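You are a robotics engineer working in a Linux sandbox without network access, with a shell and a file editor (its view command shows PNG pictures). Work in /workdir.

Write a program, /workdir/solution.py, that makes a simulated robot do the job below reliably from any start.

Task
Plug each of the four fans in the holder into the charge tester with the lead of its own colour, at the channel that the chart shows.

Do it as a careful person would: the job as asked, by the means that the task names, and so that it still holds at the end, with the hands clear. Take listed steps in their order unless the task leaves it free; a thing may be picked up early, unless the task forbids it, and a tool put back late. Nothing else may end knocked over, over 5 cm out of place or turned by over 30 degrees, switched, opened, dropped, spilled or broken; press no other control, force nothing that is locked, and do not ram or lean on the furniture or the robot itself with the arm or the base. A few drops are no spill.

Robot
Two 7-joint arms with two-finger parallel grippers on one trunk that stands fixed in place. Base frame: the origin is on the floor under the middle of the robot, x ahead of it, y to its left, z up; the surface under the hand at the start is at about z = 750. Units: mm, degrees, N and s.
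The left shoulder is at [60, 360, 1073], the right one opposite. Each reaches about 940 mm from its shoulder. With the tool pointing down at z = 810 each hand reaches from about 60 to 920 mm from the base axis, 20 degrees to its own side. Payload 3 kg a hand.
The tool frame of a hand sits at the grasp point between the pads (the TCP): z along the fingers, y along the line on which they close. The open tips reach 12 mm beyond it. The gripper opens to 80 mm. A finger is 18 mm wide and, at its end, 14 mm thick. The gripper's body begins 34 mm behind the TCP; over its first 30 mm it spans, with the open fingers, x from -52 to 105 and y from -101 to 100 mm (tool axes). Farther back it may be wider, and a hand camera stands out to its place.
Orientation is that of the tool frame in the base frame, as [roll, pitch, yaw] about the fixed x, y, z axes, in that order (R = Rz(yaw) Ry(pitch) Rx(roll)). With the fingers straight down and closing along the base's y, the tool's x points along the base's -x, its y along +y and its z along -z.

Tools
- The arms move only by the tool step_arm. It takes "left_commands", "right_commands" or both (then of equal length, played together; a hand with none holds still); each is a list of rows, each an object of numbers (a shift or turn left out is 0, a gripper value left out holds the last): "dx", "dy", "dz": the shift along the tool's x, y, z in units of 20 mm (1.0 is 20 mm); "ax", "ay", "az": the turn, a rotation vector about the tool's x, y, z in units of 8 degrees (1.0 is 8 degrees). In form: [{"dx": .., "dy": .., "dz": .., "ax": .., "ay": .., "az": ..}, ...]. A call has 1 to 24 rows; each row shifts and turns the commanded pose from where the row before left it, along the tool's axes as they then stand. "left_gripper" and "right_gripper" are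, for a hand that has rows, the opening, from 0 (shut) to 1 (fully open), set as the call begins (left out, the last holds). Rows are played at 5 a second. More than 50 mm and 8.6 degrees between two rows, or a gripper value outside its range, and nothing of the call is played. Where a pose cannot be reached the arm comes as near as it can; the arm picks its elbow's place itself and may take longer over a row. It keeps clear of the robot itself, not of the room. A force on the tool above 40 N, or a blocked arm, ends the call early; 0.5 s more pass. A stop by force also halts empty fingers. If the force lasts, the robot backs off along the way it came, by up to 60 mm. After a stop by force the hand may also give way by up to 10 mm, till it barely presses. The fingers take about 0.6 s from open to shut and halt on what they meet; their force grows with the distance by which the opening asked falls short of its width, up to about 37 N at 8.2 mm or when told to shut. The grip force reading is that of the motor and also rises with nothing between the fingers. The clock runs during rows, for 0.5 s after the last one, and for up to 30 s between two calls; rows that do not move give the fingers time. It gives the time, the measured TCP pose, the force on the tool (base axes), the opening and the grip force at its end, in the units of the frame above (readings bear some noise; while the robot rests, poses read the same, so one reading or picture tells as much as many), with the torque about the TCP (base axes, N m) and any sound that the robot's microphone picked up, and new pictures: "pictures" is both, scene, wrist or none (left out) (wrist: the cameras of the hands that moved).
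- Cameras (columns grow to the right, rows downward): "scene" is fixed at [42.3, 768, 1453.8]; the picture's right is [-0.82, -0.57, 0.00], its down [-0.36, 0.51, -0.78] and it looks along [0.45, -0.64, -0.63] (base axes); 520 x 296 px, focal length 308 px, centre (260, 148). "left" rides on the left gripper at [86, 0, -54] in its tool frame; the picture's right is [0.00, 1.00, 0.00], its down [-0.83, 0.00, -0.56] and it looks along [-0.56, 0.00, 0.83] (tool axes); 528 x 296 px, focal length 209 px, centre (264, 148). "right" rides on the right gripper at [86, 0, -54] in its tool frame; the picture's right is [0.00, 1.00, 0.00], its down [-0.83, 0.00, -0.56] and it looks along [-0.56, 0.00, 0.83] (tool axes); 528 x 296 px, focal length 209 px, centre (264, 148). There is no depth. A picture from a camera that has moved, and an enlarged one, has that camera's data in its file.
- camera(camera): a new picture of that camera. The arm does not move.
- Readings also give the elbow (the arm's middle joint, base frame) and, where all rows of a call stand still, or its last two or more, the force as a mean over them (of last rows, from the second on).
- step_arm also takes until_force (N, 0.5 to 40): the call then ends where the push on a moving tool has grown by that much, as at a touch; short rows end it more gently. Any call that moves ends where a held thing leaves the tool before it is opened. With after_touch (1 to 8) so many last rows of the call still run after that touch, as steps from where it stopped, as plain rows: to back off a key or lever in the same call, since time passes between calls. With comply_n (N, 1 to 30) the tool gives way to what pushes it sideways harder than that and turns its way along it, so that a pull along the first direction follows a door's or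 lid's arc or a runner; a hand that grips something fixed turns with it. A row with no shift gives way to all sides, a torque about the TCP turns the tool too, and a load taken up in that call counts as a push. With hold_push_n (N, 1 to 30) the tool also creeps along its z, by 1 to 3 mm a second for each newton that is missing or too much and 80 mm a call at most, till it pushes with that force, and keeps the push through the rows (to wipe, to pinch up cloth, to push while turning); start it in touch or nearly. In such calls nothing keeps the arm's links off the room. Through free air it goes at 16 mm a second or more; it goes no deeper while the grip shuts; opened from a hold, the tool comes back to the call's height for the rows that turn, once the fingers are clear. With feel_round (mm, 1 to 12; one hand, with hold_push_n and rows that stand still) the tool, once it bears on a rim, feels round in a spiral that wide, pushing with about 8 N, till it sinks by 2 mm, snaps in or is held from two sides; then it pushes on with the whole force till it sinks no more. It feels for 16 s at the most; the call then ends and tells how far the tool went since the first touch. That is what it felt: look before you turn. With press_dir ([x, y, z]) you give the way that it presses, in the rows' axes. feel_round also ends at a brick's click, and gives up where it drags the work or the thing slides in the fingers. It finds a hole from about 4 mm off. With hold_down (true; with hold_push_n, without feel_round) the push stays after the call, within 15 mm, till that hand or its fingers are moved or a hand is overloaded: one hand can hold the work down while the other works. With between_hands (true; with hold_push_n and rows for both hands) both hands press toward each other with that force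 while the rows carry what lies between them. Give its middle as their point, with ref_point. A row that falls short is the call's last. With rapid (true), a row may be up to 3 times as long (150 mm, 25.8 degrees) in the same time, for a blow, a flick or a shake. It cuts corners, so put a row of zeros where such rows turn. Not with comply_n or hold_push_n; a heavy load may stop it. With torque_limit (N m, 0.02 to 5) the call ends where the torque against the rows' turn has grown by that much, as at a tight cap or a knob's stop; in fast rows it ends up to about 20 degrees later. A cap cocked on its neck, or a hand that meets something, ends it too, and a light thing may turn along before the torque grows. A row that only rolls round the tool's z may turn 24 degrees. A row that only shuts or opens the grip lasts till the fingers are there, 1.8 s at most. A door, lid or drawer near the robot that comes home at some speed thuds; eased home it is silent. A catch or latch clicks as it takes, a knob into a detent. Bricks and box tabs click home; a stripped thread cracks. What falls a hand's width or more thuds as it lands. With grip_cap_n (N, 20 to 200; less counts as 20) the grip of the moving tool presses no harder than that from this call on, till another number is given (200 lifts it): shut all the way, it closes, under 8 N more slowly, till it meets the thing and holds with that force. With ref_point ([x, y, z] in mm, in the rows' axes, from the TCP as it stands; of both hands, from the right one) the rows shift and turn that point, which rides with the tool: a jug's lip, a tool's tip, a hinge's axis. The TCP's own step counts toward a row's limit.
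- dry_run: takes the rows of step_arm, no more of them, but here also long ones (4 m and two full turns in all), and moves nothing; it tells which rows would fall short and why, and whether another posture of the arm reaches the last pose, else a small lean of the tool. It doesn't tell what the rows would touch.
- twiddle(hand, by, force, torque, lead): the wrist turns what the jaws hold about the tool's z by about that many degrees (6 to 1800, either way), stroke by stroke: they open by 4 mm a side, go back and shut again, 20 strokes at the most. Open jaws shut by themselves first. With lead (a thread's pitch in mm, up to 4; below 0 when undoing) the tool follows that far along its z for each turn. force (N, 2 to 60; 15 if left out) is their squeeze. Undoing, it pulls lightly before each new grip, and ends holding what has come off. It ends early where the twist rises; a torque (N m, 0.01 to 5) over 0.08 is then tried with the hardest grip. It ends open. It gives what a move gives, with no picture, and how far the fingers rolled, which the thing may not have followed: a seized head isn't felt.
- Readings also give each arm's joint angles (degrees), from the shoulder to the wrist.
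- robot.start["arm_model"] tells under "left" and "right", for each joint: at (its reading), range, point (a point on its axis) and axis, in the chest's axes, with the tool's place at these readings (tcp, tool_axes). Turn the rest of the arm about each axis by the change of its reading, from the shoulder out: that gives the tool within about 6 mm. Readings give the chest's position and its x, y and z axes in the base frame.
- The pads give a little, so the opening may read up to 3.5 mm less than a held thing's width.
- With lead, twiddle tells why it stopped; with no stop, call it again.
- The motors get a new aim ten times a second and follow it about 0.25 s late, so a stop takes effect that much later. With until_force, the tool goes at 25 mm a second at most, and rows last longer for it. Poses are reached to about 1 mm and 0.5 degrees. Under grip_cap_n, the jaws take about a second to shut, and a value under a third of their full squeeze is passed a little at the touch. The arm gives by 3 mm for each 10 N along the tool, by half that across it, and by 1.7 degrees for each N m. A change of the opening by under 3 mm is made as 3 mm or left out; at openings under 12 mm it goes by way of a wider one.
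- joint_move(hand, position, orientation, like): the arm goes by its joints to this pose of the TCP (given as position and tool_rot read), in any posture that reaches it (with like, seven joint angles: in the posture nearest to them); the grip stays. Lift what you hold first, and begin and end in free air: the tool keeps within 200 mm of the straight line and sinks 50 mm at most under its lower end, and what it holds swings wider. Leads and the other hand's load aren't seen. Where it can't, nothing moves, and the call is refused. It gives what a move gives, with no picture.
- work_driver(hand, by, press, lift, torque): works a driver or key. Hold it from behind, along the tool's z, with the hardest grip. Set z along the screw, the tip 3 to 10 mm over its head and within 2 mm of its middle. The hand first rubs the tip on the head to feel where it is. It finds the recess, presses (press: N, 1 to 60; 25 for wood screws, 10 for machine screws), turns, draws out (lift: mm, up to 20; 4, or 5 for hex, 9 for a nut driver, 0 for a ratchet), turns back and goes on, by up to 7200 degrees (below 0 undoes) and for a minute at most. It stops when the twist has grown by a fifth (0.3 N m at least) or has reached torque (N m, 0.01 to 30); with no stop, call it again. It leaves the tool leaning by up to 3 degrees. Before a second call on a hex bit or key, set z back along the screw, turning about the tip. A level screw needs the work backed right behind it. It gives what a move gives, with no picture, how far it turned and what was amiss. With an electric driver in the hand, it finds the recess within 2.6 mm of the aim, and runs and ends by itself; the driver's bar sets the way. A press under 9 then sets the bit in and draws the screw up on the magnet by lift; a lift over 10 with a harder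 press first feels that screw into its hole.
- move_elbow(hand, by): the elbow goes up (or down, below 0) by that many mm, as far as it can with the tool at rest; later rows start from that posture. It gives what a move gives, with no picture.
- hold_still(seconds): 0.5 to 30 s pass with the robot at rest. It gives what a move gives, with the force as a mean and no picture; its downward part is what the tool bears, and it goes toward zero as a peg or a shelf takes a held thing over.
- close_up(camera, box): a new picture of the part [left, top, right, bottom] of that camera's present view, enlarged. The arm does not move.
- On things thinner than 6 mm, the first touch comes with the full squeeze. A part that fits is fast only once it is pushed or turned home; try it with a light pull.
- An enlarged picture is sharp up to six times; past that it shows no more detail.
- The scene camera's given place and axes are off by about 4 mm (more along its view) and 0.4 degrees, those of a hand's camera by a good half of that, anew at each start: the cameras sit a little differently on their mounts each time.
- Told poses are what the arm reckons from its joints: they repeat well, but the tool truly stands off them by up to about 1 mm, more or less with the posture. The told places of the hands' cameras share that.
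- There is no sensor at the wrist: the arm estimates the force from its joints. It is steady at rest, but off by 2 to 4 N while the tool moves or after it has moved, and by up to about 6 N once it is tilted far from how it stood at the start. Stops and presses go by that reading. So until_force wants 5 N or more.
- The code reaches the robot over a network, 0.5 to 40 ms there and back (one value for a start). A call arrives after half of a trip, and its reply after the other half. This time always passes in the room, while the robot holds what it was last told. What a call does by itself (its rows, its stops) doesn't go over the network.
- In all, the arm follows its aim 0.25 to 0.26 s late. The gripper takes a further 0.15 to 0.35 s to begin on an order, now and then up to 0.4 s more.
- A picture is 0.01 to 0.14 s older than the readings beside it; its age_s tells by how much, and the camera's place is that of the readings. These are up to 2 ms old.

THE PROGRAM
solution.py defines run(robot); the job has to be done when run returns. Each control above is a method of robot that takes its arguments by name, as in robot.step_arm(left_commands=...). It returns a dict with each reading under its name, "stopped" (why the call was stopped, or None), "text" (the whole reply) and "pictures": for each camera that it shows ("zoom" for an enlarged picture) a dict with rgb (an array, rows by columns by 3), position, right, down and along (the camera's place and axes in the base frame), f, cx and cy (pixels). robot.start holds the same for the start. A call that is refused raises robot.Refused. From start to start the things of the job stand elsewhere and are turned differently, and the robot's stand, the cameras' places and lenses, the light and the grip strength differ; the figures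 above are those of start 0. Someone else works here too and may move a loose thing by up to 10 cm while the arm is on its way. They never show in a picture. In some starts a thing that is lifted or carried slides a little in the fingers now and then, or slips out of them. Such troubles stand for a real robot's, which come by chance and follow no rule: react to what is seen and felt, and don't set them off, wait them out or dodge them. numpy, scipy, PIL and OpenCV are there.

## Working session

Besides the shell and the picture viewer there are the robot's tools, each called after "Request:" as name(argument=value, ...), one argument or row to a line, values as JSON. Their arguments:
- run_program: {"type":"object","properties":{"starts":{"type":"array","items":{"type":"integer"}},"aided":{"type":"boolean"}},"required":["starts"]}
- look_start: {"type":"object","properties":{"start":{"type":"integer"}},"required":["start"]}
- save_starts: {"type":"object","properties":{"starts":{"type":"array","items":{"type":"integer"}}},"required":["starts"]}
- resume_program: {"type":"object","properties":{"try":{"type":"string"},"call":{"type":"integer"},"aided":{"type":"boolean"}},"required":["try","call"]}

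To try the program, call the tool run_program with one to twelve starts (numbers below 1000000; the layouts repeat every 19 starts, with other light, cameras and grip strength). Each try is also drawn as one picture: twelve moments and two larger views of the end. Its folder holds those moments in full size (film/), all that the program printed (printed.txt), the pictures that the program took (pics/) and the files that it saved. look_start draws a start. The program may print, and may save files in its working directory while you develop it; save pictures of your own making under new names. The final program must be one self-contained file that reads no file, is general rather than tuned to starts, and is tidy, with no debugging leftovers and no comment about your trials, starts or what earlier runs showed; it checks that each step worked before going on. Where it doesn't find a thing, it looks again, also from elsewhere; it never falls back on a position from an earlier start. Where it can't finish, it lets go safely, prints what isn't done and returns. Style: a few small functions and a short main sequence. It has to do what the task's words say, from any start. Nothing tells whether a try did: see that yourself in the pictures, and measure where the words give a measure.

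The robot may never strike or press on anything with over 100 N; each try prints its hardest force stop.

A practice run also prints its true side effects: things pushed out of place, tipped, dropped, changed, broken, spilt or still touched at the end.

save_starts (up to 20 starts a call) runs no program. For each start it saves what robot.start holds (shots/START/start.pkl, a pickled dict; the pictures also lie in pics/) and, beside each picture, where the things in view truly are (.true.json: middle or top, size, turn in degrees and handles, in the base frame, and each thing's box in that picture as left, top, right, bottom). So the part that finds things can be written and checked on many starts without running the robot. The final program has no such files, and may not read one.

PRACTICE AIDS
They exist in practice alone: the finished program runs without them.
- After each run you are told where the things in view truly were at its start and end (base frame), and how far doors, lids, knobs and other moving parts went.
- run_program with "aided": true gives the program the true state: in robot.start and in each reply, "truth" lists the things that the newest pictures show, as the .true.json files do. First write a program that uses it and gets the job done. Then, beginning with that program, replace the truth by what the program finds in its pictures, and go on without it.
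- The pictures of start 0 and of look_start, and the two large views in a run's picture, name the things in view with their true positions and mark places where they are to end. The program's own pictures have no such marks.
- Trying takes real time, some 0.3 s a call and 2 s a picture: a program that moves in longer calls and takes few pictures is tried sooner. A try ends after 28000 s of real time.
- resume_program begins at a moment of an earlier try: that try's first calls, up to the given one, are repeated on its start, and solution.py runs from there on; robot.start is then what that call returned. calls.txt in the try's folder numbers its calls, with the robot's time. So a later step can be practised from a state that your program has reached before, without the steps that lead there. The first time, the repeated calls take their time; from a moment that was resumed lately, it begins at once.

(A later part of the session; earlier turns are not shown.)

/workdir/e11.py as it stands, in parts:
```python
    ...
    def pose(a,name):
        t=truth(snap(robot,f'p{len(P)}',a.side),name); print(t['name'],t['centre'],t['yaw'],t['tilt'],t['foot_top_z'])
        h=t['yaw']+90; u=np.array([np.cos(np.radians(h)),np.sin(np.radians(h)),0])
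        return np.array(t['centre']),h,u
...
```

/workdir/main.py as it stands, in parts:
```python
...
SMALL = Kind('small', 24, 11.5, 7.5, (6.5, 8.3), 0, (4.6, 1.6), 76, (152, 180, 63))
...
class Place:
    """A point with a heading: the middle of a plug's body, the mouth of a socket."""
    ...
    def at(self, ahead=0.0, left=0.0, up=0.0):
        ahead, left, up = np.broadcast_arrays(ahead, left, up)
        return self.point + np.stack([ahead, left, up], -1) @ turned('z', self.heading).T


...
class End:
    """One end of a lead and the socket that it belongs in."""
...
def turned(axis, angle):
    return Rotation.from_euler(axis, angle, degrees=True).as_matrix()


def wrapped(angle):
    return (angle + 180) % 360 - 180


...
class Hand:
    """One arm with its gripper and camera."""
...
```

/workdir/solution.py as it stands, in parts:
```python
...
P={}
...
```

```bash
cd /workdir; wc main.py; cat main.py
```

```text
  737  4260 33933 main.py
"""Plug each fan into the charge tester with the lead of its own colour, at the charted channel.

The left hand puts the small plugs into the fans, the right hand the wide plugs into the tester.
A plug is taken from the table by its sides and felt into its socket. One that the hand can't take
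that way is first pinched by its ends and laid on a free spot.

Units are mm and degrees. A pose is [x, y, z, yaw, tilt]: at yaw 0 the fingers close along y with
the camera behind them, and a positive tilt points them away from the camera.
"""
from dataclasses import dataclass
from itertools import permutations, product

import cv2
import numpy as np
from scipy.spatial.transform import Rotation

TABLE = 750.0
SOCKET_HEIGHT = 46.5
LEAD_SPAN = 480.0
UP = np.array([0, 0, 1.0, 0, 0])

# Brightness, redness and blueness of each colour, as log ratios to the bare table.
TONES = {'white': (0.28, 0.05, 0.02), 'pink': (0.16, 0.47, 0.11),
         'purple': (-0.11, 0.66, 0.73), 'black': (-0.27, 0.05, 0.04)}
DIGITS = {1: '...##. .####. ...##. ...##. ...##. ...##. ...##.',
          2: '.####. ##..## ....## ...##. .##... ##.... ######',
          3: '.####. ##..## ....## ..###. ....## ##..## .####.',
          4: '..###. .####. .#.##. ##.##. ###### ...##. ...##.'}


@dataclass(frozen=True)
class Kind:
    """The measures of one kind of plug and of the station with the four sockets for it."""
    name: str
    length: float
    width: float
    height: float
    tip: tuple        # length and width of the metal tip
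    tilt: float       # lean of the hand that keeps it off the station
    port: tuple       # half width and half height of the dark patch that marks a socket
    pitch: float      # from socket to socket
    station: tuple    # half width, depth and height


SMALL = Kind('small', 24, 11.5, 7.5, (6.5, 8.3), 0, (4.6, 1.6), 76, (152, 180, 63))
WIDE = Kind('wide', 28, 16, 9, (9, 12), 6, (13.5, 8.5), 54, (118, 100, 89))


@dataclass
class Place:
    """A point with a heading: the middle of a plug's body, the mouth of a socket."""
    point: np.ndarray
    heading: float

    def at(self, ahead=0.0, left=0.0, up=0.0):
        ahead, left, up = np.broadcast_arrays(ahead, left, up)
        return self.point + np.stack([ahead, left, up], -1) @ turned('z', self.heading).T


@dataclass(eq=False)
class End:
    """One end of a lead and the socket that it belongs in."""
    colour: str
    kind: Kind
    socket: Place
    far_socket: Place
    plugged: bool = False
    tries: int = 0


@dataclass
class Grasp:
    """A way to hold a plug: by its sides or pinched by its ends, the hand turned against it."""
    pinch: bool
    turn: float
    tilt: float


class Stuck(Exception):
    """The job can't go on."""


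# ---------------------------------------------------------------- geometry

def turned(axis, angle):
    return Rotation.from_euler(axis, angle, degrees=True).as_matrix()


def wrapped(angle):
    return (angle + 180) % 360 - 180


def ramp(value, low, high):
    return np.clip((value - low) / (high - low), 0, 1)


def tool_axes(pose):
    return turned('z', pose[3]) @ turned('y', -pose[4]) @ np.diag([-1.0, 1, -1])


def pose_at(place, ahead, up, tilt, left=0.0):
    """A pose near a place, facing the way it heads."""
    return np.r_[place.at(ahead, left, up), place.heading, tilt]


def grid(middle, half_x, half_y, step):
    """Level points round a middle; rows run along x and columns along y."""
    x, y = np.meshgrid(np.arange(-half_x, half_x + step / 2, step),
                       np.arange(-half_y, half_y + step / 2, step), indexing='ij')
    return middle + np.stack([x, y, 0 * x], -1)


def peak(score):
    return np.unravel_index(np.argmax(score), score.shape)


# ---------------------------------------------------------------- the hands

class Hand:
    """One arm with its gripper and camera."""

    def __init__(self, robot, side):
        self.robot, self.side = robot, side
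        self.outward = 1 if side == 'left' else -1
        self.shoulder = np.array([60, 360 * self.outward, 1073.0])
        self.mount = np.array([85.6, 0, -53.7])
        self.pose = np.zeros(5)
        self.read(robot.start)

    def read(self, reply):
        self.reply = reply
        self.width = reply[self.side + '_grip_width']
        self.axes = Rotation.from_euler('xyz', reply[self.side + '_tool_rot'], degrees=True).as_matrix()
        yaw = np.degrees(np.arctan2(-self.axes[0, 1], self.axes[1, 1]))
        tilt = np.degrees(np.arctan2(-self.axes[2, 0], -self.axes[2, 2]))
        self.pose = np.r_[reply[self.side + '_position'], self.pose[3] + wrapped(yaw - self.pose[3]), tilt]

    def play(self, rows, opening=None, **options):
        """Plays rows; false if they were stopped."""
        if opening is not None:
            options[self.side + '_gripper'] = opening / 80
        for first in range(0, len(rows), 24):
            self.read(self.robot.step_arm(**{self.side + '_commands': rows[first:first + 24]}, **options))
            if self.reply['stopped']:
                return False
        return True

    def move(self, goal, step=35.0, **options):
        """Goes straight to a pose and settles there; false if it didn't get there."""
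        way = goal - self.pose
        count = int(max(np.linalg.norm(way[:3]) / step, np.linalg.norm(way[3:]) / 6)) + 1
        rows, point, axes = [], self.pose[:3], self.axes
        for pose in np.linspace(self.pose, goal, count + 1)[1:]:
            shift = axes.T @ (pose[:3] - point) / 20
            point, before, axes = pose[:3], axes, tool_axes(pose)
            turn = Rotation.from_matrix(before.T @ axes).as_rotvec(degrees=True) / 8
            rows.append(dict(zip(('dx', 'dy', 'dz', 'ax', 'ay', 'az'), map(float, [*shift, *turn]))))
        return self.play(rows + [{}] * 2, **options) and np.abs(goal - self.pose).max() < 6

    def align(self, goal, **options):
        """Goes to a pose and takes out what it was missed by."""
        return self.move(goal, **options) and (np.abs(goal - self.pose).max() < 0.4 or self.move(goal))

    def grip(self, opening):
        self.play([{}] * 7, opening)
        return self.width

    def reaches(self, pose):
        """Whether the arm gets to a pose without folding up, stretching out or winding its wrist up."""
        axis = tool_axes(pose)[:, 2]
        way = pose[:3] - 207 * axis - self.shoulder
        span = np.hypot(way @ axis, np.linalg.norm(np.cross(way, axis)) - 88)
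        roll = self.outward * (pose[3] - np.degrees(np.arctan2(way[1], way[0])))
        return 222 < span < 700 and -200 < roll < 112

    def look(self, box=None):
        """A picture of the whole view or of a part of it, from the calibrated place of the camera."""
        if box is None:
            picture = self.robot.camera(camera=self.side)['pictures'][self.side]
        else:
            picture = self.robot.close_up(camera=self.side, box=[int(v) for v in box])['pictures']['zoom']
        self.lens = picture if box is None else self.lens
        return dict(picture, position=self.pose[:3] + self.axes @ self.mount, rgb=picture['rgb'].astype(np.float32))

    def look_at(self, point, zoom):
        x, y, z = self.axes.T @ (point - self.pose[:3]) - self.mount
        depth = 0.827 * z - 0.562 * x
        middle = np.array([264, 148]) + 209 * np.array([y, -0.827 * x - 0.562 * z]) / depth
        half = np.array([264, 148]) / zoom
        middle = np.clip(middle, half, np.array([528, 296]) - half)
        return self.look([*(middle - half), *(middle + half)])

    def calibrate(self):
        """Finds where the camera sits from where it sees the dark pads of the shut fingers."""
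        self.grip(0)
        picture = self.look([198, 196, 330, 270])
        y, z = np.arange(-16, 16, 0.05), np.arange(6, -14, -0.05)
        face = np.stack(np.broadcast_arrays(9.0, y, z[:, None]), -1)
        grey = sample(picture, self.pose[:3] + face @ self.axes.T).mean(-1)
        across, middle = grey[:120].mean(0), len(y) // 2
        level = (across[middle] + np.percentile(across, 85)) / 2
        left, right = middle - np.argmax(across[middle::-1] > level), middle + np.argmax(across[middle:] > level)
        step = np.argmax(grey[:, np.r_[left + 10:left + 20, right - 20:right - 10]].mean(1) > level)
        seen = np.array([9, (y[left] + y[right]) / 2, z[step]])
        mount = np.array([9, 0, -4.85]) - (seen - self.mount) * 16.6 / max(y[right] - y[left], 1)
        if np.linalg.norm(mount - self.mount) < 12:
            self.mount = mount
        self.grip(80)
    lens = None


# ---------------------------------------------------------------- pictures

def project(picture, points):
    way = points - picture['position']
    scale = picture['f'] / np.maximum(way @ picture['along'], 1)
    return picture['cx'] + scale * (way @ picture['right']) - 0.5, picture['cy'] + scale * (way @ picture['down']) - 0.5


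def sample(picture, points):
    """The colours in which a picture shows a two-dimensional array of points."""
    u, v = project(picture, points)
    return cv2.remap(picture['rgb'], u.astype(np.float32), v.astype(np.float32), cv2.INTER_LINEAR,
                     borderMode=cv2.BORDER_REPLICATE)


def shows(picture, points):
    u, v = project(picture, points)
    rows, columns = picture['rgb'].shape[:2]
    return (u >= 0) & (u <= columns - 1) & (v >= 0) & (v <= rows - 1)


def middling(rgb):
    return np.median(rgb.reshape(-1, 3), 0)


def tone(rgb, reference):
    red, green, blue = np.moveaxis(np.log((rgb + 4) / (reference + 4)), -1, 0)
    return np.stack([(red + green + blue) / 6, red - green, blue - green], -1)


def shares(tones):
    """For each colour, how surely (0 to 1) each of some tones is of that colour."""
    known = np.array(list(TONES.values()))
    sizes = np.linalg.norm(known, axis=1)
    parts = tones @ (known.T / sizes)
    kept = (parts >= parts.max(-1, keepdims=True)) & (parts > 0.8 * np.linalg.norm(tones, axis=-1, keepdims=True))
    return dict(zip(TONES, np.moveaxis(kept * ramp(parts / sizes, 0.25, 0.65), -1, 0).astype(np.float32)))


def name_colours(tones, colours):
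    """The order of some colours that fits some tones best."""
    return min(permutations(colours), key=lambda order: np.square(tones - [TONES[c] for c in order]).sum())


def table_tones(rgb, shown, blur):
    """The tones of a top view against the bare table nearby, which takes out light and shade."""
    def bare(limit):
        return shown & (np.linalg.norm(tone(rgb, reference) * (2, 3, 3), axis=-1) < limit)

    reference = middling(rgb[shown])
    reference = middling(rgb[bare(0.5)])
    for limit in (0.3, 0.15):
        weight = np.dstack([bare(limit)] * 3).astype(np.float32)
        total = cv2.GaussianBlur(np.dstack([rgb * weight, weight[..., 0]]), (0, 0), blur)
        reference = (total[..., :3] + 0.01 * reference) / (total[..., 3:] + 0.01)
    return tone(rgb, reference)


def opened(mask, rows, columns):
    return cv2.morphologyEx(mask.astype(np.uint8), cv2.MORPH_OPEN, np.ones((rows, columns), np.uint8))


def blobs(mask):
    """The connected parts of a mask, the largest first."""
    _, labels, stats, _ = cv2.connectedComponentsWithStats(mask.astype(np.uint8))
    return [labels == 1 + i for i in np.argsort(-stats[1:, cv2.CC_STAT_AREA])[:12]]


class TopView:
    """A level patch of the scene as seen in pictures from one place; later pictures count first."""

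    def __init__(self, pictures, middle, half_x, half_y, step):
        self.points, self.step, self.camera = grid(middle, half_x, half_y, step), step, pictures[0]['position']
        tones = np.zeros(self.points.shape)
        self.shown = np.zeros(self.points.shape[:2], bool)
        for picture in pictures:
            shown = shows(picture, self.points)
            if shown.any():
                tones[shown] = table_tones(sample(picture, self.points), shown, 14 / step)[shown]
                self.shown |= shown
        self.shares = shares(tones)
        self.covered = np.linalg.norm(tones, axis=-1) > 0.13

    def value(self, image, points):
        """What an image of this view holds at some points."""
        row, column = np.moveaxis((np.atleast_2d(points) - self.points[0, 0])[..., :2] / self.step, -1, 0)
        return cv2.remap(image.astype(np.float32), np.atleast_2d(column).astype(np.float32),
                         np.atleast_2d(row).astype(np.float32), cv2.INTER_LINEAR)

    def others(self, colour):
        """How surely a lead of another colour lies at each point."""
        return sum(share for name, share in self.shares.items() if name != colour)


# ---------------------------------------------------------------- the stations and the chart

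def spot_station(hand, kind):
    """Roughly the middle of the front of the blue tester, or of the fans, or None."""
    points = grid(np.array([650, hand.pose[1], TABLE + kind.station[2]]), 330, 400, 2)
    picture = hand.look()
    tones = tone(sample(picture, points), middling(picture['rgb']))
    if kind is WIDE:
        masks = [(tones[..., 1] < -0.2) & (tones[..., 2] > 0.2)]
    else:
        masks = [(shares(tones)[colour] > 0.5) & (tones[..., 1] < 0.85) for colour in ('pink', 'purple')]
    fronts = []
    for mask in masks:
        found = blobs(opened(mask & shows(picture, points), 12, 12))
        if not found:
            return None
        inside = points[found[0]]
        fronts.append(inside[inside[:, 0] < inside[:, 0].min() + 30].mean(0))
    return np.r_[np.mean(fronts, 0)[:2], TABLE + SOCKET_HEIGHT]


def socket_score(picture, points, heading, kind, gap):
    """How much darker the inside of a socket's outline would be than its outside, at each point."""
    def level(left, up):
        offsets = Place(np.zeros(3), heading).at(0, left, up)
        return np.mean([np.log(sample(picture, points + offset)[..., 2] + 4) for offset in offsets], 0)

    (width, height), along = kind.port, np.linspace(-0.8, 0.8, 5)
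    steps = []
    for sign in (-1, 1):
        steps.append(level(sign * (width + gap), height * along) - level(sign * (width - gap), height * along))
        steps.append(level(width * along, sign * (height + gap)) - level(width * along, sign * (height - gap)))
    return (np.mean(steps, 0) + np.min(steps, 0)) / 2


def find_row(picture, middle, kind):
    """The four evenly spaced sockets near a point, from left to right."""
    points = grid(middle, 80, 220, 1)
    score = cv2.dilate(np.maximum(socket_score(picture, points, 0, kind, 1.4), 0), np.ones((3, 3)))
    lefts, best = kind.pitch * np.array([1.5, 0.5, -0.5, -1.5]), None
    for heading in np.arange(-30, 31):
        shifts = np.round(Place(np.zeros(3), heading).at(0, lefts)[:, :2]).astype(int)
        total = sum(np.sqrt(np.roll(score, -shift, (0, 1))) for shift in shifts)
        if best is None or total.max() > best[0]:
            best = total.max(), Place(points[peak(total)], heading)
    return [Place(point, best[1].heading) for point in best[1].at(0, lefts)]
< truncated lines 354-426 >
...ls = read_chart(hand.look_at(socket.at(305, left, 95), zoom))
        if channels:
            return channels
    raise Stuck('the chart could not be read')


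# ---------------------------------------------------------------- plugs on the table

def plug_pattern(kind, heading, lean, step):
    """Weights that sum a colour's share to about 1 on a plug of it and to little anywhere else."""
    points = grid(np.zeros(3), 36, 36, step)

    def outside(back, front, width, height):
        gaps = []
        for up in (-height / 2, 0, height / 2):
            ahead, left, _ = np.moveaxis((points - up * lean) @ turned('z', heading), -1, 0)
            gaps.append(np.maximum(np.maximum(back - ahead, ahead - front), abs(left) - width / 2))
        return np.min(gaps, 0)

    half, tip = kind.length / 2, kind.length / 2 + kind.tip[0]
    body = outside(-half, half, kind.width, kind.height - 2)
    band = ramp(body, 0, 1) * ramp(body, 4, 3) * (outside(-40, 0, 7, 5) > 0) * (outside(0, tip, kind.tip[1], 4) > 0.5)
    tail, beyond = ramp(outside(-half - 16, -half - 2, 4, 0), 0.5, -0.5), outside(tip + 3, tip + 11, 6, 0) < 0
    parts = ((0.8, ramp(body, 0, -1)), (-0.8, band), (0.2, tail), (-0.2, beyond))
    return sum(weight * part / part.sum() for weight, part in parts).astype(np.float32)


def fit_plug(view, colour, kind, near, headings, reach):
    """The score and place of the plug that fits a view best within reach of a point."""
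    near = np.r_[near[:2], view.points[0, 0, 2]]
    lean = np.r_[(near - view.camera)[:2] / (view.camera - near)[2], 0]
    share = view.value(view.shares[colour], grid(near, 36 + reach, 36 + reach, view.step))
    scores = np.array([cv2.matchTemplate(share, plug_pattern(kind, heading, lean, view.step), cv2.TM_CCORR)
                       for heading in headings])
    best, row, column = peak(scores)
    return scores.max(), Place(grid(near, reach, reach, view.step)[row, column], headings[best])


def find_plug(view, end, allowed):
    """Where the plug of an end lies in the allowed part of a view, or None."""
    thick = cv2.blur(view.shares[end.colour], (9, 9)) * allowed
    fits = []
    for blob in blobs(thick > 0.6)[:5]:
        near = view.points[blob].mean(0)
        both = {kind: fit_plug(view, end.colour, kind, near, np.arange(-180, 180, 10), 8) for kind in (SMALL, WIDE)}
        if both[end.kind][0] == max(score for score, _ in both.values()) > 0.5:
            fits.append(both[end.kind])
    if fits:
        plug = max(fits, key=lambda fit: fit[0])[1]
        return fit_plug(view, end.colour, end.kind, plug.point, plug.heading + np.arange(-8, 9, 2), 3)[1]


# ---------------------------------------------------------------- choosing a grasp

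def opening_for(kind, grasp):
    return kind.length + kind.tip[0] + 12 if grasp.pinch else kind.width + 8


def grasp_pose(plug, kind, grasp):
    """The pose at which the fingertips stand on the table beside a plug."""
    pose = np.array([0, 0, 0, plug.heading + grasp.turn, grasp.tilt], float)
    axes = tool_axes(pose)
    if grasp.pinch:
        tips = plug.at(kind.tip[0] / 2) - 2 * np.sign(grasp.tilt) * axes[:, 0]
    else:
        tips = plug.at(-0.07 * kind.length)
    pose[:3] = np.r_[tips[:2], TABLE + 9 * abs(axes[2, 0])] - 12 * axes[:, 2]
    return pose


def home_pose(end, grasp):
    """The pose at which a plug that was taken from the table is right in its socket."""
    home = Place(end.socket.at(-end.kind.length / 2), end.socket.heading)
    return grasp_pose(home, end.kind, grasp) + (SOCKET_HEIGHT - end.kind.height / 2) * UP


def underside(opening):
    """Points on the underside of the hand, in the tool's axes."""
    def sheet(x, y, z):
        return [(a, b, z) for a in np.linspace(*x, 5) for b in np.linspace(*y, int(np.ptp(y) / 8) + 2)]

    half = opening / 2
    fingers = [sheet((-9, 9), (side * half, side * (half + thick)), z)
               for side in (-1, 1) for thick, z in ((14, 12), (16, -6), (21, -15), (26, -25))]
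    body = sheet((-18, 18), (-100, 100), -35) + sheet((-30, 30), (-100, 100), -70)
    return np.array(sum(fingers, body + sheet((-52, -18), (-17, 17), -45) + sheet((18, 100), (-45, 45), -49)))


class Room:
    """A survey of the table before one station: what lies on it and how high things stand."""

    def __init__(self, hand, ends, left=0.0):
        self.hand, self.ends = hand, ends
        front = station_front(ends, SMALL if hand.side == 'left' else WIDE)
        park(hand, front, left)
        pictures = [hand.look(), hand.look([132, 0, 396, 148]), hand.look([132, 100, 396, 248])]
        middle = np.r_[front.at(-130, left + 50 * hand.outward)[:2], TABLE + 4]
        self.view = TopView(pictures, middle, 220, 340, 1)
        self.heights = np.zeros(self.view.shown.shape)
        for kind in (SMALL, WIDE):
            half, depth, height = kind.station
            self.raise_box(self.heights, station_front(ends, kind), -4, depth, half + 4, height)
        self.floor = self.heights == 0
        self.add_bulky_things()

    def raise_box(self, heights, place, back, front, half, height):
        ahead, left, _ = np.moveaxis((self.view.points - place.point) @ turned('z', place.heading), -1, 0)
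        np.maximum(heights, height * ((ahead > back) & (ahead < front) & (abs(left) < half)), out=heights)

    def add_bulky_things(self):
        """Counts whatever is broad and stands on the table, away from the stations, as in the way."""
        table = blobs(opened(self.view.shown & ~self.view.covered, 9, 9))[:1]
        outline = np.zeros(self.heights.shape, np.uint8)
        for part in table:
            cv2.fillConvexPoly(outline, cv2.convexHull(cv2.findNonZero(part.astype(np.uint8))), 1)
        apart = cv2.erode(self.floor.astype(np.uint8), np.ones((61, 61), np.uint8))
        self.heights = np.maximum(self.heights, 60.0 * opened(self.view.covered & outline & apart, 27, 27))
        self.table = outline & (self.heights == 0)

    def with_plugs(self, ends):
        """The heights of things when some ends are in their sockets."""
        heights = self.heights.copy()
        for end in ends:
            self.raise_box(heights, end.socket, -end.kind.length - 20, 0, end.kind.width / 2 + 4, SOCKET_HEIGHT + 5)
        return heights.astype(np.float32)

    def admits(self, pose, opening, heights):
        """Whether the hand can come down to a pose."""
        if not (self.hand.reaches(pose) and self.hand.reaches(pose + HOVER * UP)):
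            return False
        points = pose[:3] + underside(opening) @ tool_axes(pose).T
        below = self.view.value(heights, points)[0]
        return not np.any((below > 0) & (points[:, 2] < TABLE + below + 2))

    def clutter(self, plug, end, grasp):
        """How much of other leads lies on a plug or where the fingers go, in square cm."""
        kind, half = end.kind, opening_for(end.kind, grasp) / 2 + 14
        ahead, left = (half, 9) if grasp.pinch else (11, half)
        points = plug.at(*np.mgrid[-ahead:ahead, -left:left])
        return self.view.value(self.view.others(end.colour), points).sum() / 100

    def grasps(self, plug, end, heights, pinch):
        """The possible grasps of one sort on a plug, the handiest first."""
        if pinch:
            ways = [(turn, tilt) for tilt in (-15, 15, -25, 25, -35) for turn in (-90, 90, -270, 270)]
        else:
            ways = [(turn, tilt if turn == 0 else -tilt) for tilt in (end.kind.tilt, 15, 25) for turn in (0, -180, 180)]
        for turn, tilt in ways:
            grasp = Grasp(pinch, turn, tilt)
            if self.admits(grasp_pose(plug, end.kind, grasp), opening_for(end.kind, grasp), heights) and \
                    (pinch or self.hand.reaches(home_pose(end, grasp) - np.array([60, 0, -25, 0, 0]))):
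                yield grasp

    def free_spot(self, plug, end):
        """A clear place near a plug from which it can be taken by its sides, or None."""
        view, heights = self.view, self.with_plugs(e for e in self.ends if e is not end)
        busy = np.maximum(view.others(end.colour), 1 - self.table).astype(np.float32)
        cost = 4000 * cv2.blur(busy, (36, 44)) + 1000 * cv2.GaussianBlur(busy, (0, 0), 22)
        cost += np.linalg.norm(view.points - plug.point, axis=-1) + 0.5 * np.linalg.norm(view.points - end.socket.point, axis=-1)
        cost[np.linalg.norm(view.points - end.far_socket.point, axis=-1) > LEAD_SPAN] = np.inf
        points, cost = view.points[::5, ::5].reshape(-1, 3), cost[::5, ::5].ravel()
        heading = end.socket.heading + np.clip(wrapped(plug.heading - end.socket.heading), -95, 95)
        for index in np.argsort(cost)[:1500]:
            spot = Place(points[index], heading)
            if all(next(self.grasps(Place(spot.point + (slip, 0, 0), heading), end, heights, False), None)
                   for slip in (10, -8)):
                return spot


HOVER = 100.0


def station_front(ends, kind):
    sockets = [end.socket for end in ends if end.kind is kind]
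    return Place(np.mean([socket.point for socket in sockets], 0), sockets[0].heading)


def park(hand, front, left=0.0):
    """Lifts the open hand to where it is out of the way and overlooks the table before a station."""
    if hand.pose[2] < TABLE + 100:
        hand.move(hand.pose + (TABLE + 100 - hand.pose[2]) * UP)
    hand.move(pose_at(front, -70, 205, -28, left + 50 * hand.outward), opening=80)


# ---------------------------------------------------------------- handling a plug

def touch_down(hand, pose):
    """Lowers the hand till it touches, at about a pose, and eases off; false if it met something higher."""
    if not (hand.move(pose + 45 * UP) and hand.align(pose + 11 * UP, step=5, until_force=10)):
        return False
    hand.move(pose - 2 * UP, step=0.8, until_force=5)
    hand.move(hand.pose + 1 * UP)
    return hand.pose[2] < pose[2] + 7.5


def holds(hand, kind, grasp):
    if grasp.pinch:
        return kind.length - 3.5 < hand.width < kind.length + kind.tip[0] + 2
    return kind.width - 2.2 < hand.width < kind.width + 1


def pick(hand, end, plug, grasp):
    """Takes a last close look at a plug and grips it; gives its place, or None."""
    kind = end.kind
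    if not hand.move(grasp_pose(plug, kind, grasp) + HOVER * UP, opening=opening_for(kind, grasp)):
        return None
    view = TopView([hand.look_at(plug.point, 2.5)], np.r_[plug.point[:2], TABLE + kind.height / 2], 50, 50, 0.4)
    score, plug = fit_plug(view, end.colour, kind, plug.point, plug.heading + np.arange(-12, 13, 1.5), 10)
    if score > 0.5 and touch_down(hand, grasp_pose(plug, kind, grasp)):
        hand.grip(0)
        if holds(hand, kind, grasp):
            return plug
        hand.grip(opening_for(kind, grasp))
    return None


def lay(hand, room, end, spot, grasp):
    """Carries the plug in the hand to a spot and lets go of it there."""
    for tilt in (grasp.tilt, grasp.tilt / 2, 0):
        pose = grasp_pose(spot, end.kind, Grasp(grasp.pinch, grasp.turn, tilt))
        if hand.reaches(pose + 45 * UP):
            break
    hand.move(np.r_[hand.pose[:2], max(hand.pose[2], pose[2] + 45), hand.pose[3:]], step=15)
    hand.move(np.r_[pose[:2], hand.pose[2], pose[3:]], step=15)
    touch_down(hand, pose)
    hand.grip(opening_for(end.kind, grasp))


def insert(hand, end, plug, grasp):
    """Carries the plug in the hand to its socket and pushes it in; true if it snapped home."""
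    kind, inward = end.kind, np.r_[turned('z', end.socket.heading)[:, 0], 0, 0]
    home = home_pose(end, grasp) + (hand.pose[2] - grasp_pose(plug, kind, grasp)[2]) * UP
    if not (hand.move(hand.pose + 65 * UP, step=15) and hand.move(home - 50 * inward + 22 * UP, step=20)
            and hand.move(home - 30 * inward, step=10)):
        return False
    for spiral in (4, 7):
        if not holds(hand, kind, grasp):
            return False
        hand.align(home - (kind.tip[0] + 3.5) * inward, step=4, until_force=12)
        hand.play([{}] * 3, hold_push_n=24, feel_round=spiral, press_dir=(hand.axes.T @ inward[:3]).tolist())
        if 'snap' in hand.reply['text']:
            return True
        hand.move(hand.pose - 20 * inward, step=5)
    return False


def next_move(room, ends):
    """The loose end that is best handled next, with its plug and the grasp for it, or None."""
    now, options = room.with_plugs(end for end in room.ends if end.plugged), []
    for rank, end in enumerate(ends):
        plug = find_plug(room.view, end, room.floor)
        if plug is None:
            continue
        later = room.with_plugs(ends[:rank] + [e for e in room.ends if e.plugged])
        threatened = not any(next(room.grasps(plug, end, later, pinch), None) for pinch in (False, True))
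        for pinch in (False, True):
            grasp = next(room.grasps(plug, end, now, pinch), None)
            if grasp:
                clutter = room.clutter(plug, end, grasp)
                cost = rank - 3 * threatened + 0.7 * pinch + (4 if pinch else 8) * clutter + 0.5 * end.tries
                options.append((cost, end, plug, grasp))
    return min(options, key=lambda option: option[0])[1:] if options else None


def plug_in(hand, kind, ends):
    """Plugs in the loose ends of one kind, those nearest the other station first."""
    mine = sorted((end for end in ends if end.kind is kind), key=lambda end: end.socket.point[1] * hand.outward)
    for _ in range(24):
        loose = [end for end in mine if not end.plugged]
        if not loose:
            break
        for left in (0, -120, 120):
            room = Room(hand, ends, left)
            move = next_move(room, loose)
            if move:
                break
        else:
            break
        end, plug, grasp = move
        end.tries += 1
        plug = pick(hand, end, plug, grasp)
        if plug is None:
            continue
        if not grasp.pinch and insert(hand, end, plug, grasp):
            end.plugged = True
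            hand.grip(opening_for(kind, grasp))
        else:
            lay(hand, room, end, room.free_spot(plug, end) or plug, grasp)
    park(hand, station_front(ends, kind))


def plan_ends(left, right):
    """Finds the sockets and reads the chart; gives the eight ends of the four leads."""
    fans, tones = find_sockets(left, SMALL)
    channels, _ = find_sockets(right, WIDE)
    chart = find_chart(right, channels[0])
    ends = []
    for colour, fan in zip(name_colours(tones, TONES), fans):
        channel = channels[chart[colour] - 1]
        ends += [End(colour, SMALL, fan, channel), End(colour, WIDE, channel, fan)]
    return ends


def run(robot):
    left, right = Hand(robot, 'left'), Hand(robot, 'right')
    left.calibrate()
    right.calibrate()
    ends = plan_ends(left, right)
    park(right, station_front(ends, WIDE))
    plug_in(left, SMALL, ends)
    plug_in(right, WIDE, ends)
    for end in ends:
        if not end.plugged:
            print(f'Not done: the {end.kind.name} {end.colour} plug is not in its socket.')
```

```bash
cd /workdir; ls; cat mk.sh last.sh show.py t1.py; ls runs | tail -20; ls runs/016_start0 runs/010_start1
```

```text
base.py
c1.py
c2.py
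c3.py
c4.py
e1.py
e10.py
e11.py
e12.py
e13.py
e2.py
e3.py
e4.py
e5.py
e6.py
e7.py
e8.py
e9.py
geo.py
k2.py
kin.py
last.sh
main.py
mk.sh
pics
runs
sheet.py
shots
show.py
solution.py
start0
t1.py
tmp
tr.py
tr2.py
v.py
#!/bin/bash
cat base.py $1 > solution.py
#!/bin/bash
d=$(ls -d runs/* | tail -1); echo $d; date; cat $d/printed.txt | cut -c1-${W:-330}; python3 show.py $d/P.pkl ${1:-3}
import pickle,sys,numpy as np,cv2
from PIL import Image
def sheet(ims,cols=3,out='tmp/s.png',scale=1,names=None):
    ims=[np.ascontiguousarray(i) for i in ims]
    h=max(i.shape[0] for i in ims); w=max(i.shape[1] for i in ims)
    rows=(len(ims)+cols-1)//cols
    S=np.zeros((rows*h*scale,cols*w*scale,3),np.uint8)
    for k,i in enumerate(ims):
        if i.ndim==2: i=np.dstack([i]*3)
        i=i.copy()
        if scale!=1: i=cv2.resize(i,None,fx=scale,fy=scale,interpolation=cv2.INTER_CUBIC)
        if names: cv2.putText(i,str(names[k]),(3,14),0,.5,(255,255,0),1)
        y,x=k//cols*h*scale,k%cols*w*scale
        S[y:y+i.shape[0],x:x+i.shape[1]]=i
    Image.fromarray(S).save(out)
if __name__=='__main__':
    P=pickle.load(open(sys.argv[1],'rb'))
    cols=int(sys.argv[2]) if len(sys.argv)>2 else 3
    keys=sys.argv[4:] or list(P)
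    sheet([P[k]['rgb'] for k in keys],cols,names=keys,scale=int(sys.argv[3]) if len(sys.argv)>3 else 1)
import pickle,glob,time,numpy as np,cv2
import main as M
from show import sheet
np.set_printoptions(precision=1,suppress=True,linewidth=200)
def fl(p): return dict(p,rgb=p['rgb'].astype(np.float32))
class H: pass
for d in sorted(glob.glob('runs/016_*')):
    P=pickle.load(open(d+'/P.pkl','rb'))
    if 'chart' not in P: continue
    T=pickle.load(open(d+'/T.pkl','rb'));X0=T['white test fan']['centre'][0]-88;yw=T['white test fan']['centre'][1]
    c=fl(P['chart']);c['rgb']=cv2.resize(c['rgb'][40:225,110:440],None,fx=1.6,fy=1.6,interpolation=cv2.INTER_CUBIC)
    print(d,M.read_chart(c))
    for k,kind,y in (('L',M.SMALL,yw-114),('R',M.WIDE,yw-440)):
        h=H();h.pose=np.r_[P[k+'1']['position'],0,0];h.look=lambda:fl(P[k+'1'])
        t=time.time();m=M.spot_station(h,kind);row=M.find_row(fl(P[k+'row']),m,kind)
        print('  ',m-[X0,y,0],np.mean([r.point for r in row],0)-[X0,y,0],row[0].heading,round(time.time()-t,1))
010_start12
010_start13
010_start2
010_start3
010_start4
010_start7
011_start0
012_start4
013_start4
014_start2
015_start1
016_start0
016_start11
016_start14
016_start15
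016_start18
016_start5
016_start8
016_start9
017_start1
runs/010_start1:
P.pkl
T.pkl
calls.txt
film
film.png
pics
printed.txt
solution.py

runs/016_start0:
P.pkl
T.pkl
calls.txt
film
film.png
pics
printed.txt
solution.py
```

```bash
cd /workdir; sed -n 350,432p main.py; python3 -c "
import pickle
T=pickle.load(open('runs/016_start0/T.pkl','rb'))
for k,v in T.items(): print(k,v)
" | cut -c1-260
```

```text
            best = total.max(), Place(points[peak(total)], heading)
    return [Place(point, best[1].heading) for point in best[1].at(0, lefts)]


def measure_socket(hand, socket, kind):
    """Puts a socket's place right by a close look at it; false if it isn't there."""
    hand.move(pose_at(socket, -30, 60, 0))
    points = grid(socket.point, 8, 8, 0.2)
    score = socket_score(hand.look_at(socket.point, 4), points, socket.heading, kind, 0.5)
    if score.max() > 0.15:
        socket.point = points[score > 0.9 * score.max()].mean(0)
    return score.max() > 0.15


def find_sockets(hand, kind):
    """The sockets of a station from left to right, and the tones of what is above them."""
    for x, y in ((480, 0), (560, 0), (480, 200), (480, -200), (420, 0)):
        hand.move(np.array([x, y + 115 + 215 * hand.outward, 1200, 0, 0]))
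        middle = spot_station(hand, kind)
        if middle is None:
            continue
        hand.move(np.r_[middle + (-45, 0, 105), 0, 10])
        picture = hand.look_at(middle, 1.3)
        sockets = find_row(picture, middle, kind)
        if all(measure_socket(hand, socket, kind) for socket in sockets):
            across = sockets[0].point - sockets[-1].point
            for socket in sockets:
                socket.heading = np.degrees(np.arctan2(-across[0], across[1]))
            table = middling(sample(picture, grid(np.r_[middle[0] - 60, middle[1], TABLE], 30, 100, 2)))
            tops = [middling(sample(picture, grid(socket.at(15, 0, 16), 6, 8, 1))) for socket in sockets]
            return sockets, tone(np.array(tops), table)
    raise Stuck(f'the sockets for the {kind.name} plugs were not found')


def digit_scores(ink):
    """How like each digit the last character in a patch of ink is."""
    glyphs = [glyph for glyph in blobs(ink) if glyph.any(1).sum() > 0.4 * len(ink) and glyph.sum() > 3 * len(ink) / 2]
    if len(glyphs) < 2:
        return None
    rows, columns = np.nonzero(max(glyphs, key=lambda glyph: np.nonzero(glyph)[1].mean()))
    half, middle = 0.26 * np.ptp(rows), (columns.min() + columns.max()) / 2
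    patch = ink[rows.min():rows.max() + 1, max(round(middle - half), 0):round(middle + half) + 1]
    seen = cv2.resize(patch.astype(np.float32), (6, 7), interpolation=cv2.INTER_AREA).ravel()
    return {digit: np.corrcoef(seen, [c == '#' for c in art.replace(' ', '')])[0, 1] for digit, art in DIGITS.items()}


def read_chart(picture):
    """The channel of each colour: the number at the end of its bar. White gets the one left over."""
    rgb = cv2.resize(picture['rgb'][::-1, ::-1], None, fx=2, fy=2)
    paper = cv2.morphologyEx(rgb, cv2.MORPH_CLOSE, np.ones((35, 35), np.uint8))
    darkness = 1 - rgb[..., 1] / (paper[..., 1] + 1)
    bars = [bar for bar in blobs(opened(darkness > 0.22, 5, 60)) if bar.any(0).sum() > max(160, 6 * bar.any(1).sum())]
    bars = [bar for bar in bars if paper[bar].mean() > 0.8 * np.percentile(paper, 80)][:3]
    if len(bars) < 3:
        return None
    tones = np.array([tone(middling(rgb[bar]), middling(paper[bar])) for bar in bars]) + TONES['white']
    colours = name_colours(tones, ('pink', 'purple', 'black')) + ('white',)
    length, scores = min(bar.any(0).sum() for bar in bars), []
    for bar in bars:
        right = np.nonzero(bar.any(0))[0].max()
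        row = np.nonzero(bar[:, right - 20:])[0].mean()
        patch = darkness[max(int(row - 0.16 * length), 0):int(row + 0.06 * length), right + 4:right + int(0.42 * length)]
        scores.append(digit_scores(patch > 0.55 * patch.max()) if patch.size else None)
    if None in scores:
        return None
    channels = max(permutations(DIGITS), key=lambda order: sum(score[d] for score, d in zip(scores, order)))
    if all(score[d] == max(score.values()) > 0.4 for score, d in zip(scores, channels)):
        return dict(zip(colours, channels))


def find_chart(hand, socket):
    """Looks for the chart behind the tester until it reads clearly."""
    for left, up, zoom in ((-20, 290, 1.6), (40, 320, 1.4), (-120, 320, 1.4), (160, 320, 1.4), (0, 380, 1.2)):
        hand.move(pose_at(socket, 20, up, 30, left))
        channels = read_chart(hand.look_at(socket.at(305, left, 95), zoom))
        if channels:
            return channels
    raise Stuck('the chart could not be read')


# ---------------------------------------------------------------- plugs on the table

def plug_pattern(kind, heading, lean, step):
white lead {'name': 'white lead', 'centre': [447.0, 53.0, 753.0], 'corners': [[408.0, 289.0, 754.0], [490.0, -182.0, 754.0], [490.0, -182.0, 754.0], [408.0, 289.0, 754.0]], 'top_z': 755.0}
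small white plug {'name': 'small white plug', 'centre': [405.0, 312.0, 754.0], 'size': [12.0, 8.0, 30.0], 'yaw': 8.0, 'tilt': 90, 'foot_top_z': [750.0, 757.0]}
wide white plug {'name': 'wide white plug', 'centre': [495.0, -208.0, 754.0], 'size': [16.0, 9.0, 37.0], 'yaw': -170.0, 'tilt': 90, 'foot_top_z': [750.0, 759.0]}
pink lead {'name': 'pink lead', 'centre': [401.0, 237.0, 753.0], 'corners': [[393.0, 473.0, 754.0], [395.0, 1.0, 754.0], [395.0, 1.0, 754.0], [393.0, 473.0, 754.0]], 'top_z': 756.0}
small pink plug {'name': 'small pink plug', 'centre': [394.0, 496.0, 754.0], 'size': [12.0, 8.0, 30.0], 'yaw': -2.0, 'tilt': 90, 'foot_top_z': [750.0, 757.0]}
wide pink plug {'name': 'wide pink plug', 'centre': [391.0, -25.0, 755.0], 'size': [16.0, 9.0, 37.0], 'yaw': 171.0, 'tilt': 90, 'foot_top_z': [750.0, 759.0]}
purple lead {'name': 'purple lead', 'centre': [449.0, 110.0, 752.0], 'corners': [[439.0, -130.0, 754.0], [439.0, -130.0, 754.0], [458.0, 351.0, 754.0], [458.0, 351.0, 754.0]], 'top_z': 754.0}
small purple plug {'name': 'small purple plug', 'centre': [459.0, 374.0, 754.0], 'size': [12.0, 8.0, 30.0], 'yaw': -2.0, 'tilt': 90, 'foot_top_z': [750.0, 757.0]}
wide purple plug {'name': 'wide purple plug', 'centre': [438.0, -157.0, 754.0], 'size': [16.0, 9.0, 37.0], 'yaw': 178.0, 'tilt': 90, 'foot_top_z': [750.0, 759.0]}
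black lead {'name': 'black lead', 'centre': [381.0, 115.0, 752.0], 'corners': [[374.0, 353.0, 754.0], [383.0, -124.0, 754.0], [383.0, -124.0, 754.0], [374.0, 353.0, 754.0]], 'top_z': 754.0}
small black plug {'name': 'small black plug', 'centre': [372.0, 376.0, 754.0], 'size': [12.0, 8.0, 30.0], 'yaw': 3.0, 'tilt': 90, 'foot_top_z': [750.0, 757.0]}
wide black plug {'name': 'wide black plug', 'centre': [384.0, -150.0, 754.0], 'size': [16.0, 9.0, 37.0], 'yaw': -178.0, 'tilt': 90, 'foot_top_z': [750.0, 759.0]}
white test fan {'name': 'white test fan', 'centre': [598.0, 390.0, 804.0], 'size': [176.0, 62.0, 68.0], 'yaw': -180.0, 'tilt': 0, 'foot_top_z': [770.0, 838.0]}
pink test fan {'name': 'pink test fan', 'centre': [598.0, 314.0, 804.0], 'size': [176.0, 62.0, 68.0], 'yaw': -180.0, 'tilt': 0, 'foot_top_z': [770.0, 838.0]}
purple test fan {'name': 'purple test fan', 'centre': [598.0, 238.0, 804.0], 'size': [176.0, 62.0, 68.0], 'yaw': -180.0, 'tilt': 0, 'foot_top_z': [770.0, 838.0]}
black test fan {'name': 'black test fan', 'centre': [598.0, 162.0, 804.0], 'size': [176.0, 62.0, 68.0], 'yaw': -180.0, 'tilt': 0, 'foot_top_z': [770.0, 838.0]}
```

View /workdir/start0/pics/000_scene.png

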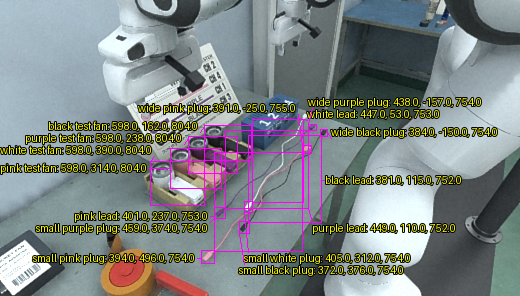

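```bash
cd /workdir; cat > dev.py <<'EOF'


# ================================================================ development logging
import pickle, re, time, traceback
np.set_printoptions(precision=1, suppress=True, linewidth=220)
LOG = open('log.txt', 'w'); PICS = {}; TRUTH = {}; STATE = dict(n=0, t=0); DATA = []
def log(*a):
    print(f"[{STATE['n']} t={STATE['t']:.0f}]", *a, file=LOG, flush=True)
class Proxy:
    def __init__(self, robot):
        self._r = robot; self.Refused = robot.Refused; self.start = robot.start
        for t in robot.start.get('truth') or []: TRUTH[t['name']] = t
    def __getattr__(self, name):
        f = getattr(self._r, name)
        def call(**k):
            r = f(**k); STATE['n'] += 1; STATE['t'] = r.get('t', STATE['t'])
            for t in r.get('truth') or []: TRUTH[t['name']] = t
            heard = re.findall(r'heard: [^\n]*', r.get('text', ''))
            if name in ('step_arm', 'joint_move'):
                s = k.get('hand') or ('left' if 'left_commands' in k else 'right')
                opts = {a: b for a, b in k.items() if not a.endswith('commands') and a != 'press_dir'}
                log('   .', name[0], s[0], len(k.get(s + '_commands', [])), np.array(r[s + '_position']), np.array(r[s + '_tool_rot']).round(), 'w', r[s + '_grip_width'],
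                    'F', np.array(r[s + '_force']), 'q', np.array(r[s + '_joint angles']).round().astype(int), opts or '', (r['stopped'] or '')[:150], heard or '')
            elif heard: log(heard)
            if heard: log('HEARD', heard)
            return r
        return call
def true_plug(end):
    t = TRUTH.get(f'{end.kind.name} {end.colour} plug')
    if t is None: return None
    h = wrapped(t['yaw'] + 90)
    return Place(Place(np.array(t['centre'], float), h).at(-end.kind.tip[0] / 2), h), t
def err(plug, end):
    tp = true_plug(end)
    if tp is None or plug is None: return f'{plug} truth {tp and tp[1]}'
    p, t = tp
    return f"at {plug.point} h {plug.heading:.0f} err {((plug.point - p.point) @ turned('z', p.heading))[:2]} {wrapped(plug.heading - p.heading):.1f} z {t['foot_top_z']} tilt {t['tilt']}"
def brief(x):
    if isinstance(x, End): return f'{x.kind.name} {x.colour}'
    if isinstance(x, Place): return f'P({x.point} {x.heading:.0f})'
    if isinstance(x, Kind): return x.name
    if isinstance(x, Hand): return x.side
    if isinstance(x, (list, tuple)): return '(' + ', '.join(map(brief, x)) + ')'
    if isinstance(x, (Room, TopView, dict)): return '~'
    return str(x)
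def trace(name):
    f = globals().get(name)
    if f is None: return
    def g(*a, **k):
        log('>', name, brief(a), k or ''); r = f(*a, **k); log('<', name, brief(r)); return r
    globals()[name] = g
for _n in 'pick lay insert touch_down next_move find_sockets find_chart seated plug_in pull_out drag_aside'.split(): trace(_n)
_look = Hand.look
def look(self, box=None):
    p = _look(self, box); key = f"{STATE['n']}{self.side[0]}"
    PICS[key] = dict(p, rgb=p['rgb'].astype(np.uint8), truth=dict(TRUTH), pose=self.pose.copy()); log('   pic', key, box and np.round(box)); return p
Hand.look = look
_cal = Hand.calibrate
def cal(self):
    _cal(self); log('mount', self.side, self.mount)
Hand.calibrate = cal
_find_plug = find_plug
def find_plug(view, end, *a):
    r = _find_plug(view, end, *a); log('  find', brief(end), err(r, end)); return r
_fit = fit_plug
def fit_plug(view, colour, kind, *a):
    r = _fit(view, colour, kind, *a)
    if view.step < 0.9: log('  fit %.2f' % r[0], err(r[1], End(colour, kind, None, None)))
    return r
_plan = plan_ends
def plan_ends(*a):
    ends = _plan(*a); STATE['ends'] = ends
    w = TRUTH.get('white test fan')
    for e in ends:
        if w:
            X0, yw = w['centre'][0] - 88, w['centre'][1]
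            y = yw - 76 * ['white', 'pink', 'purple', 'black'].index(e.colour) if e.kind is SMALL else yw - 305 - 54 * dict(white=2, pink=4, purple=1, black=3)[e.colour]
            log('socket', brief(e), brief(e.socket), 'err', e.socket.point - (X0, y, 796.5))
        else: log('socket', brief(e), brief(e.socket))
    return ends
_run = run
def run(robot):
    t0 = time.process_time()
    try: _run(Proxy(robot))
    except Exception:
        log(traceback.format_exc()); print(traceback.format_exc()[-600:])
    log('cpu', time.process_time() - t0)
    pickle.dump(PICS, open('P.pkl', 'wb'))
EOF
cat > mk.sh <<'EOF'
#!/bin/bash
cat main.py dev.py > solution.py; python3 -c "import solution" && rm -f log.txt
EOF
./mk.sh
```

```text
(no output)
```

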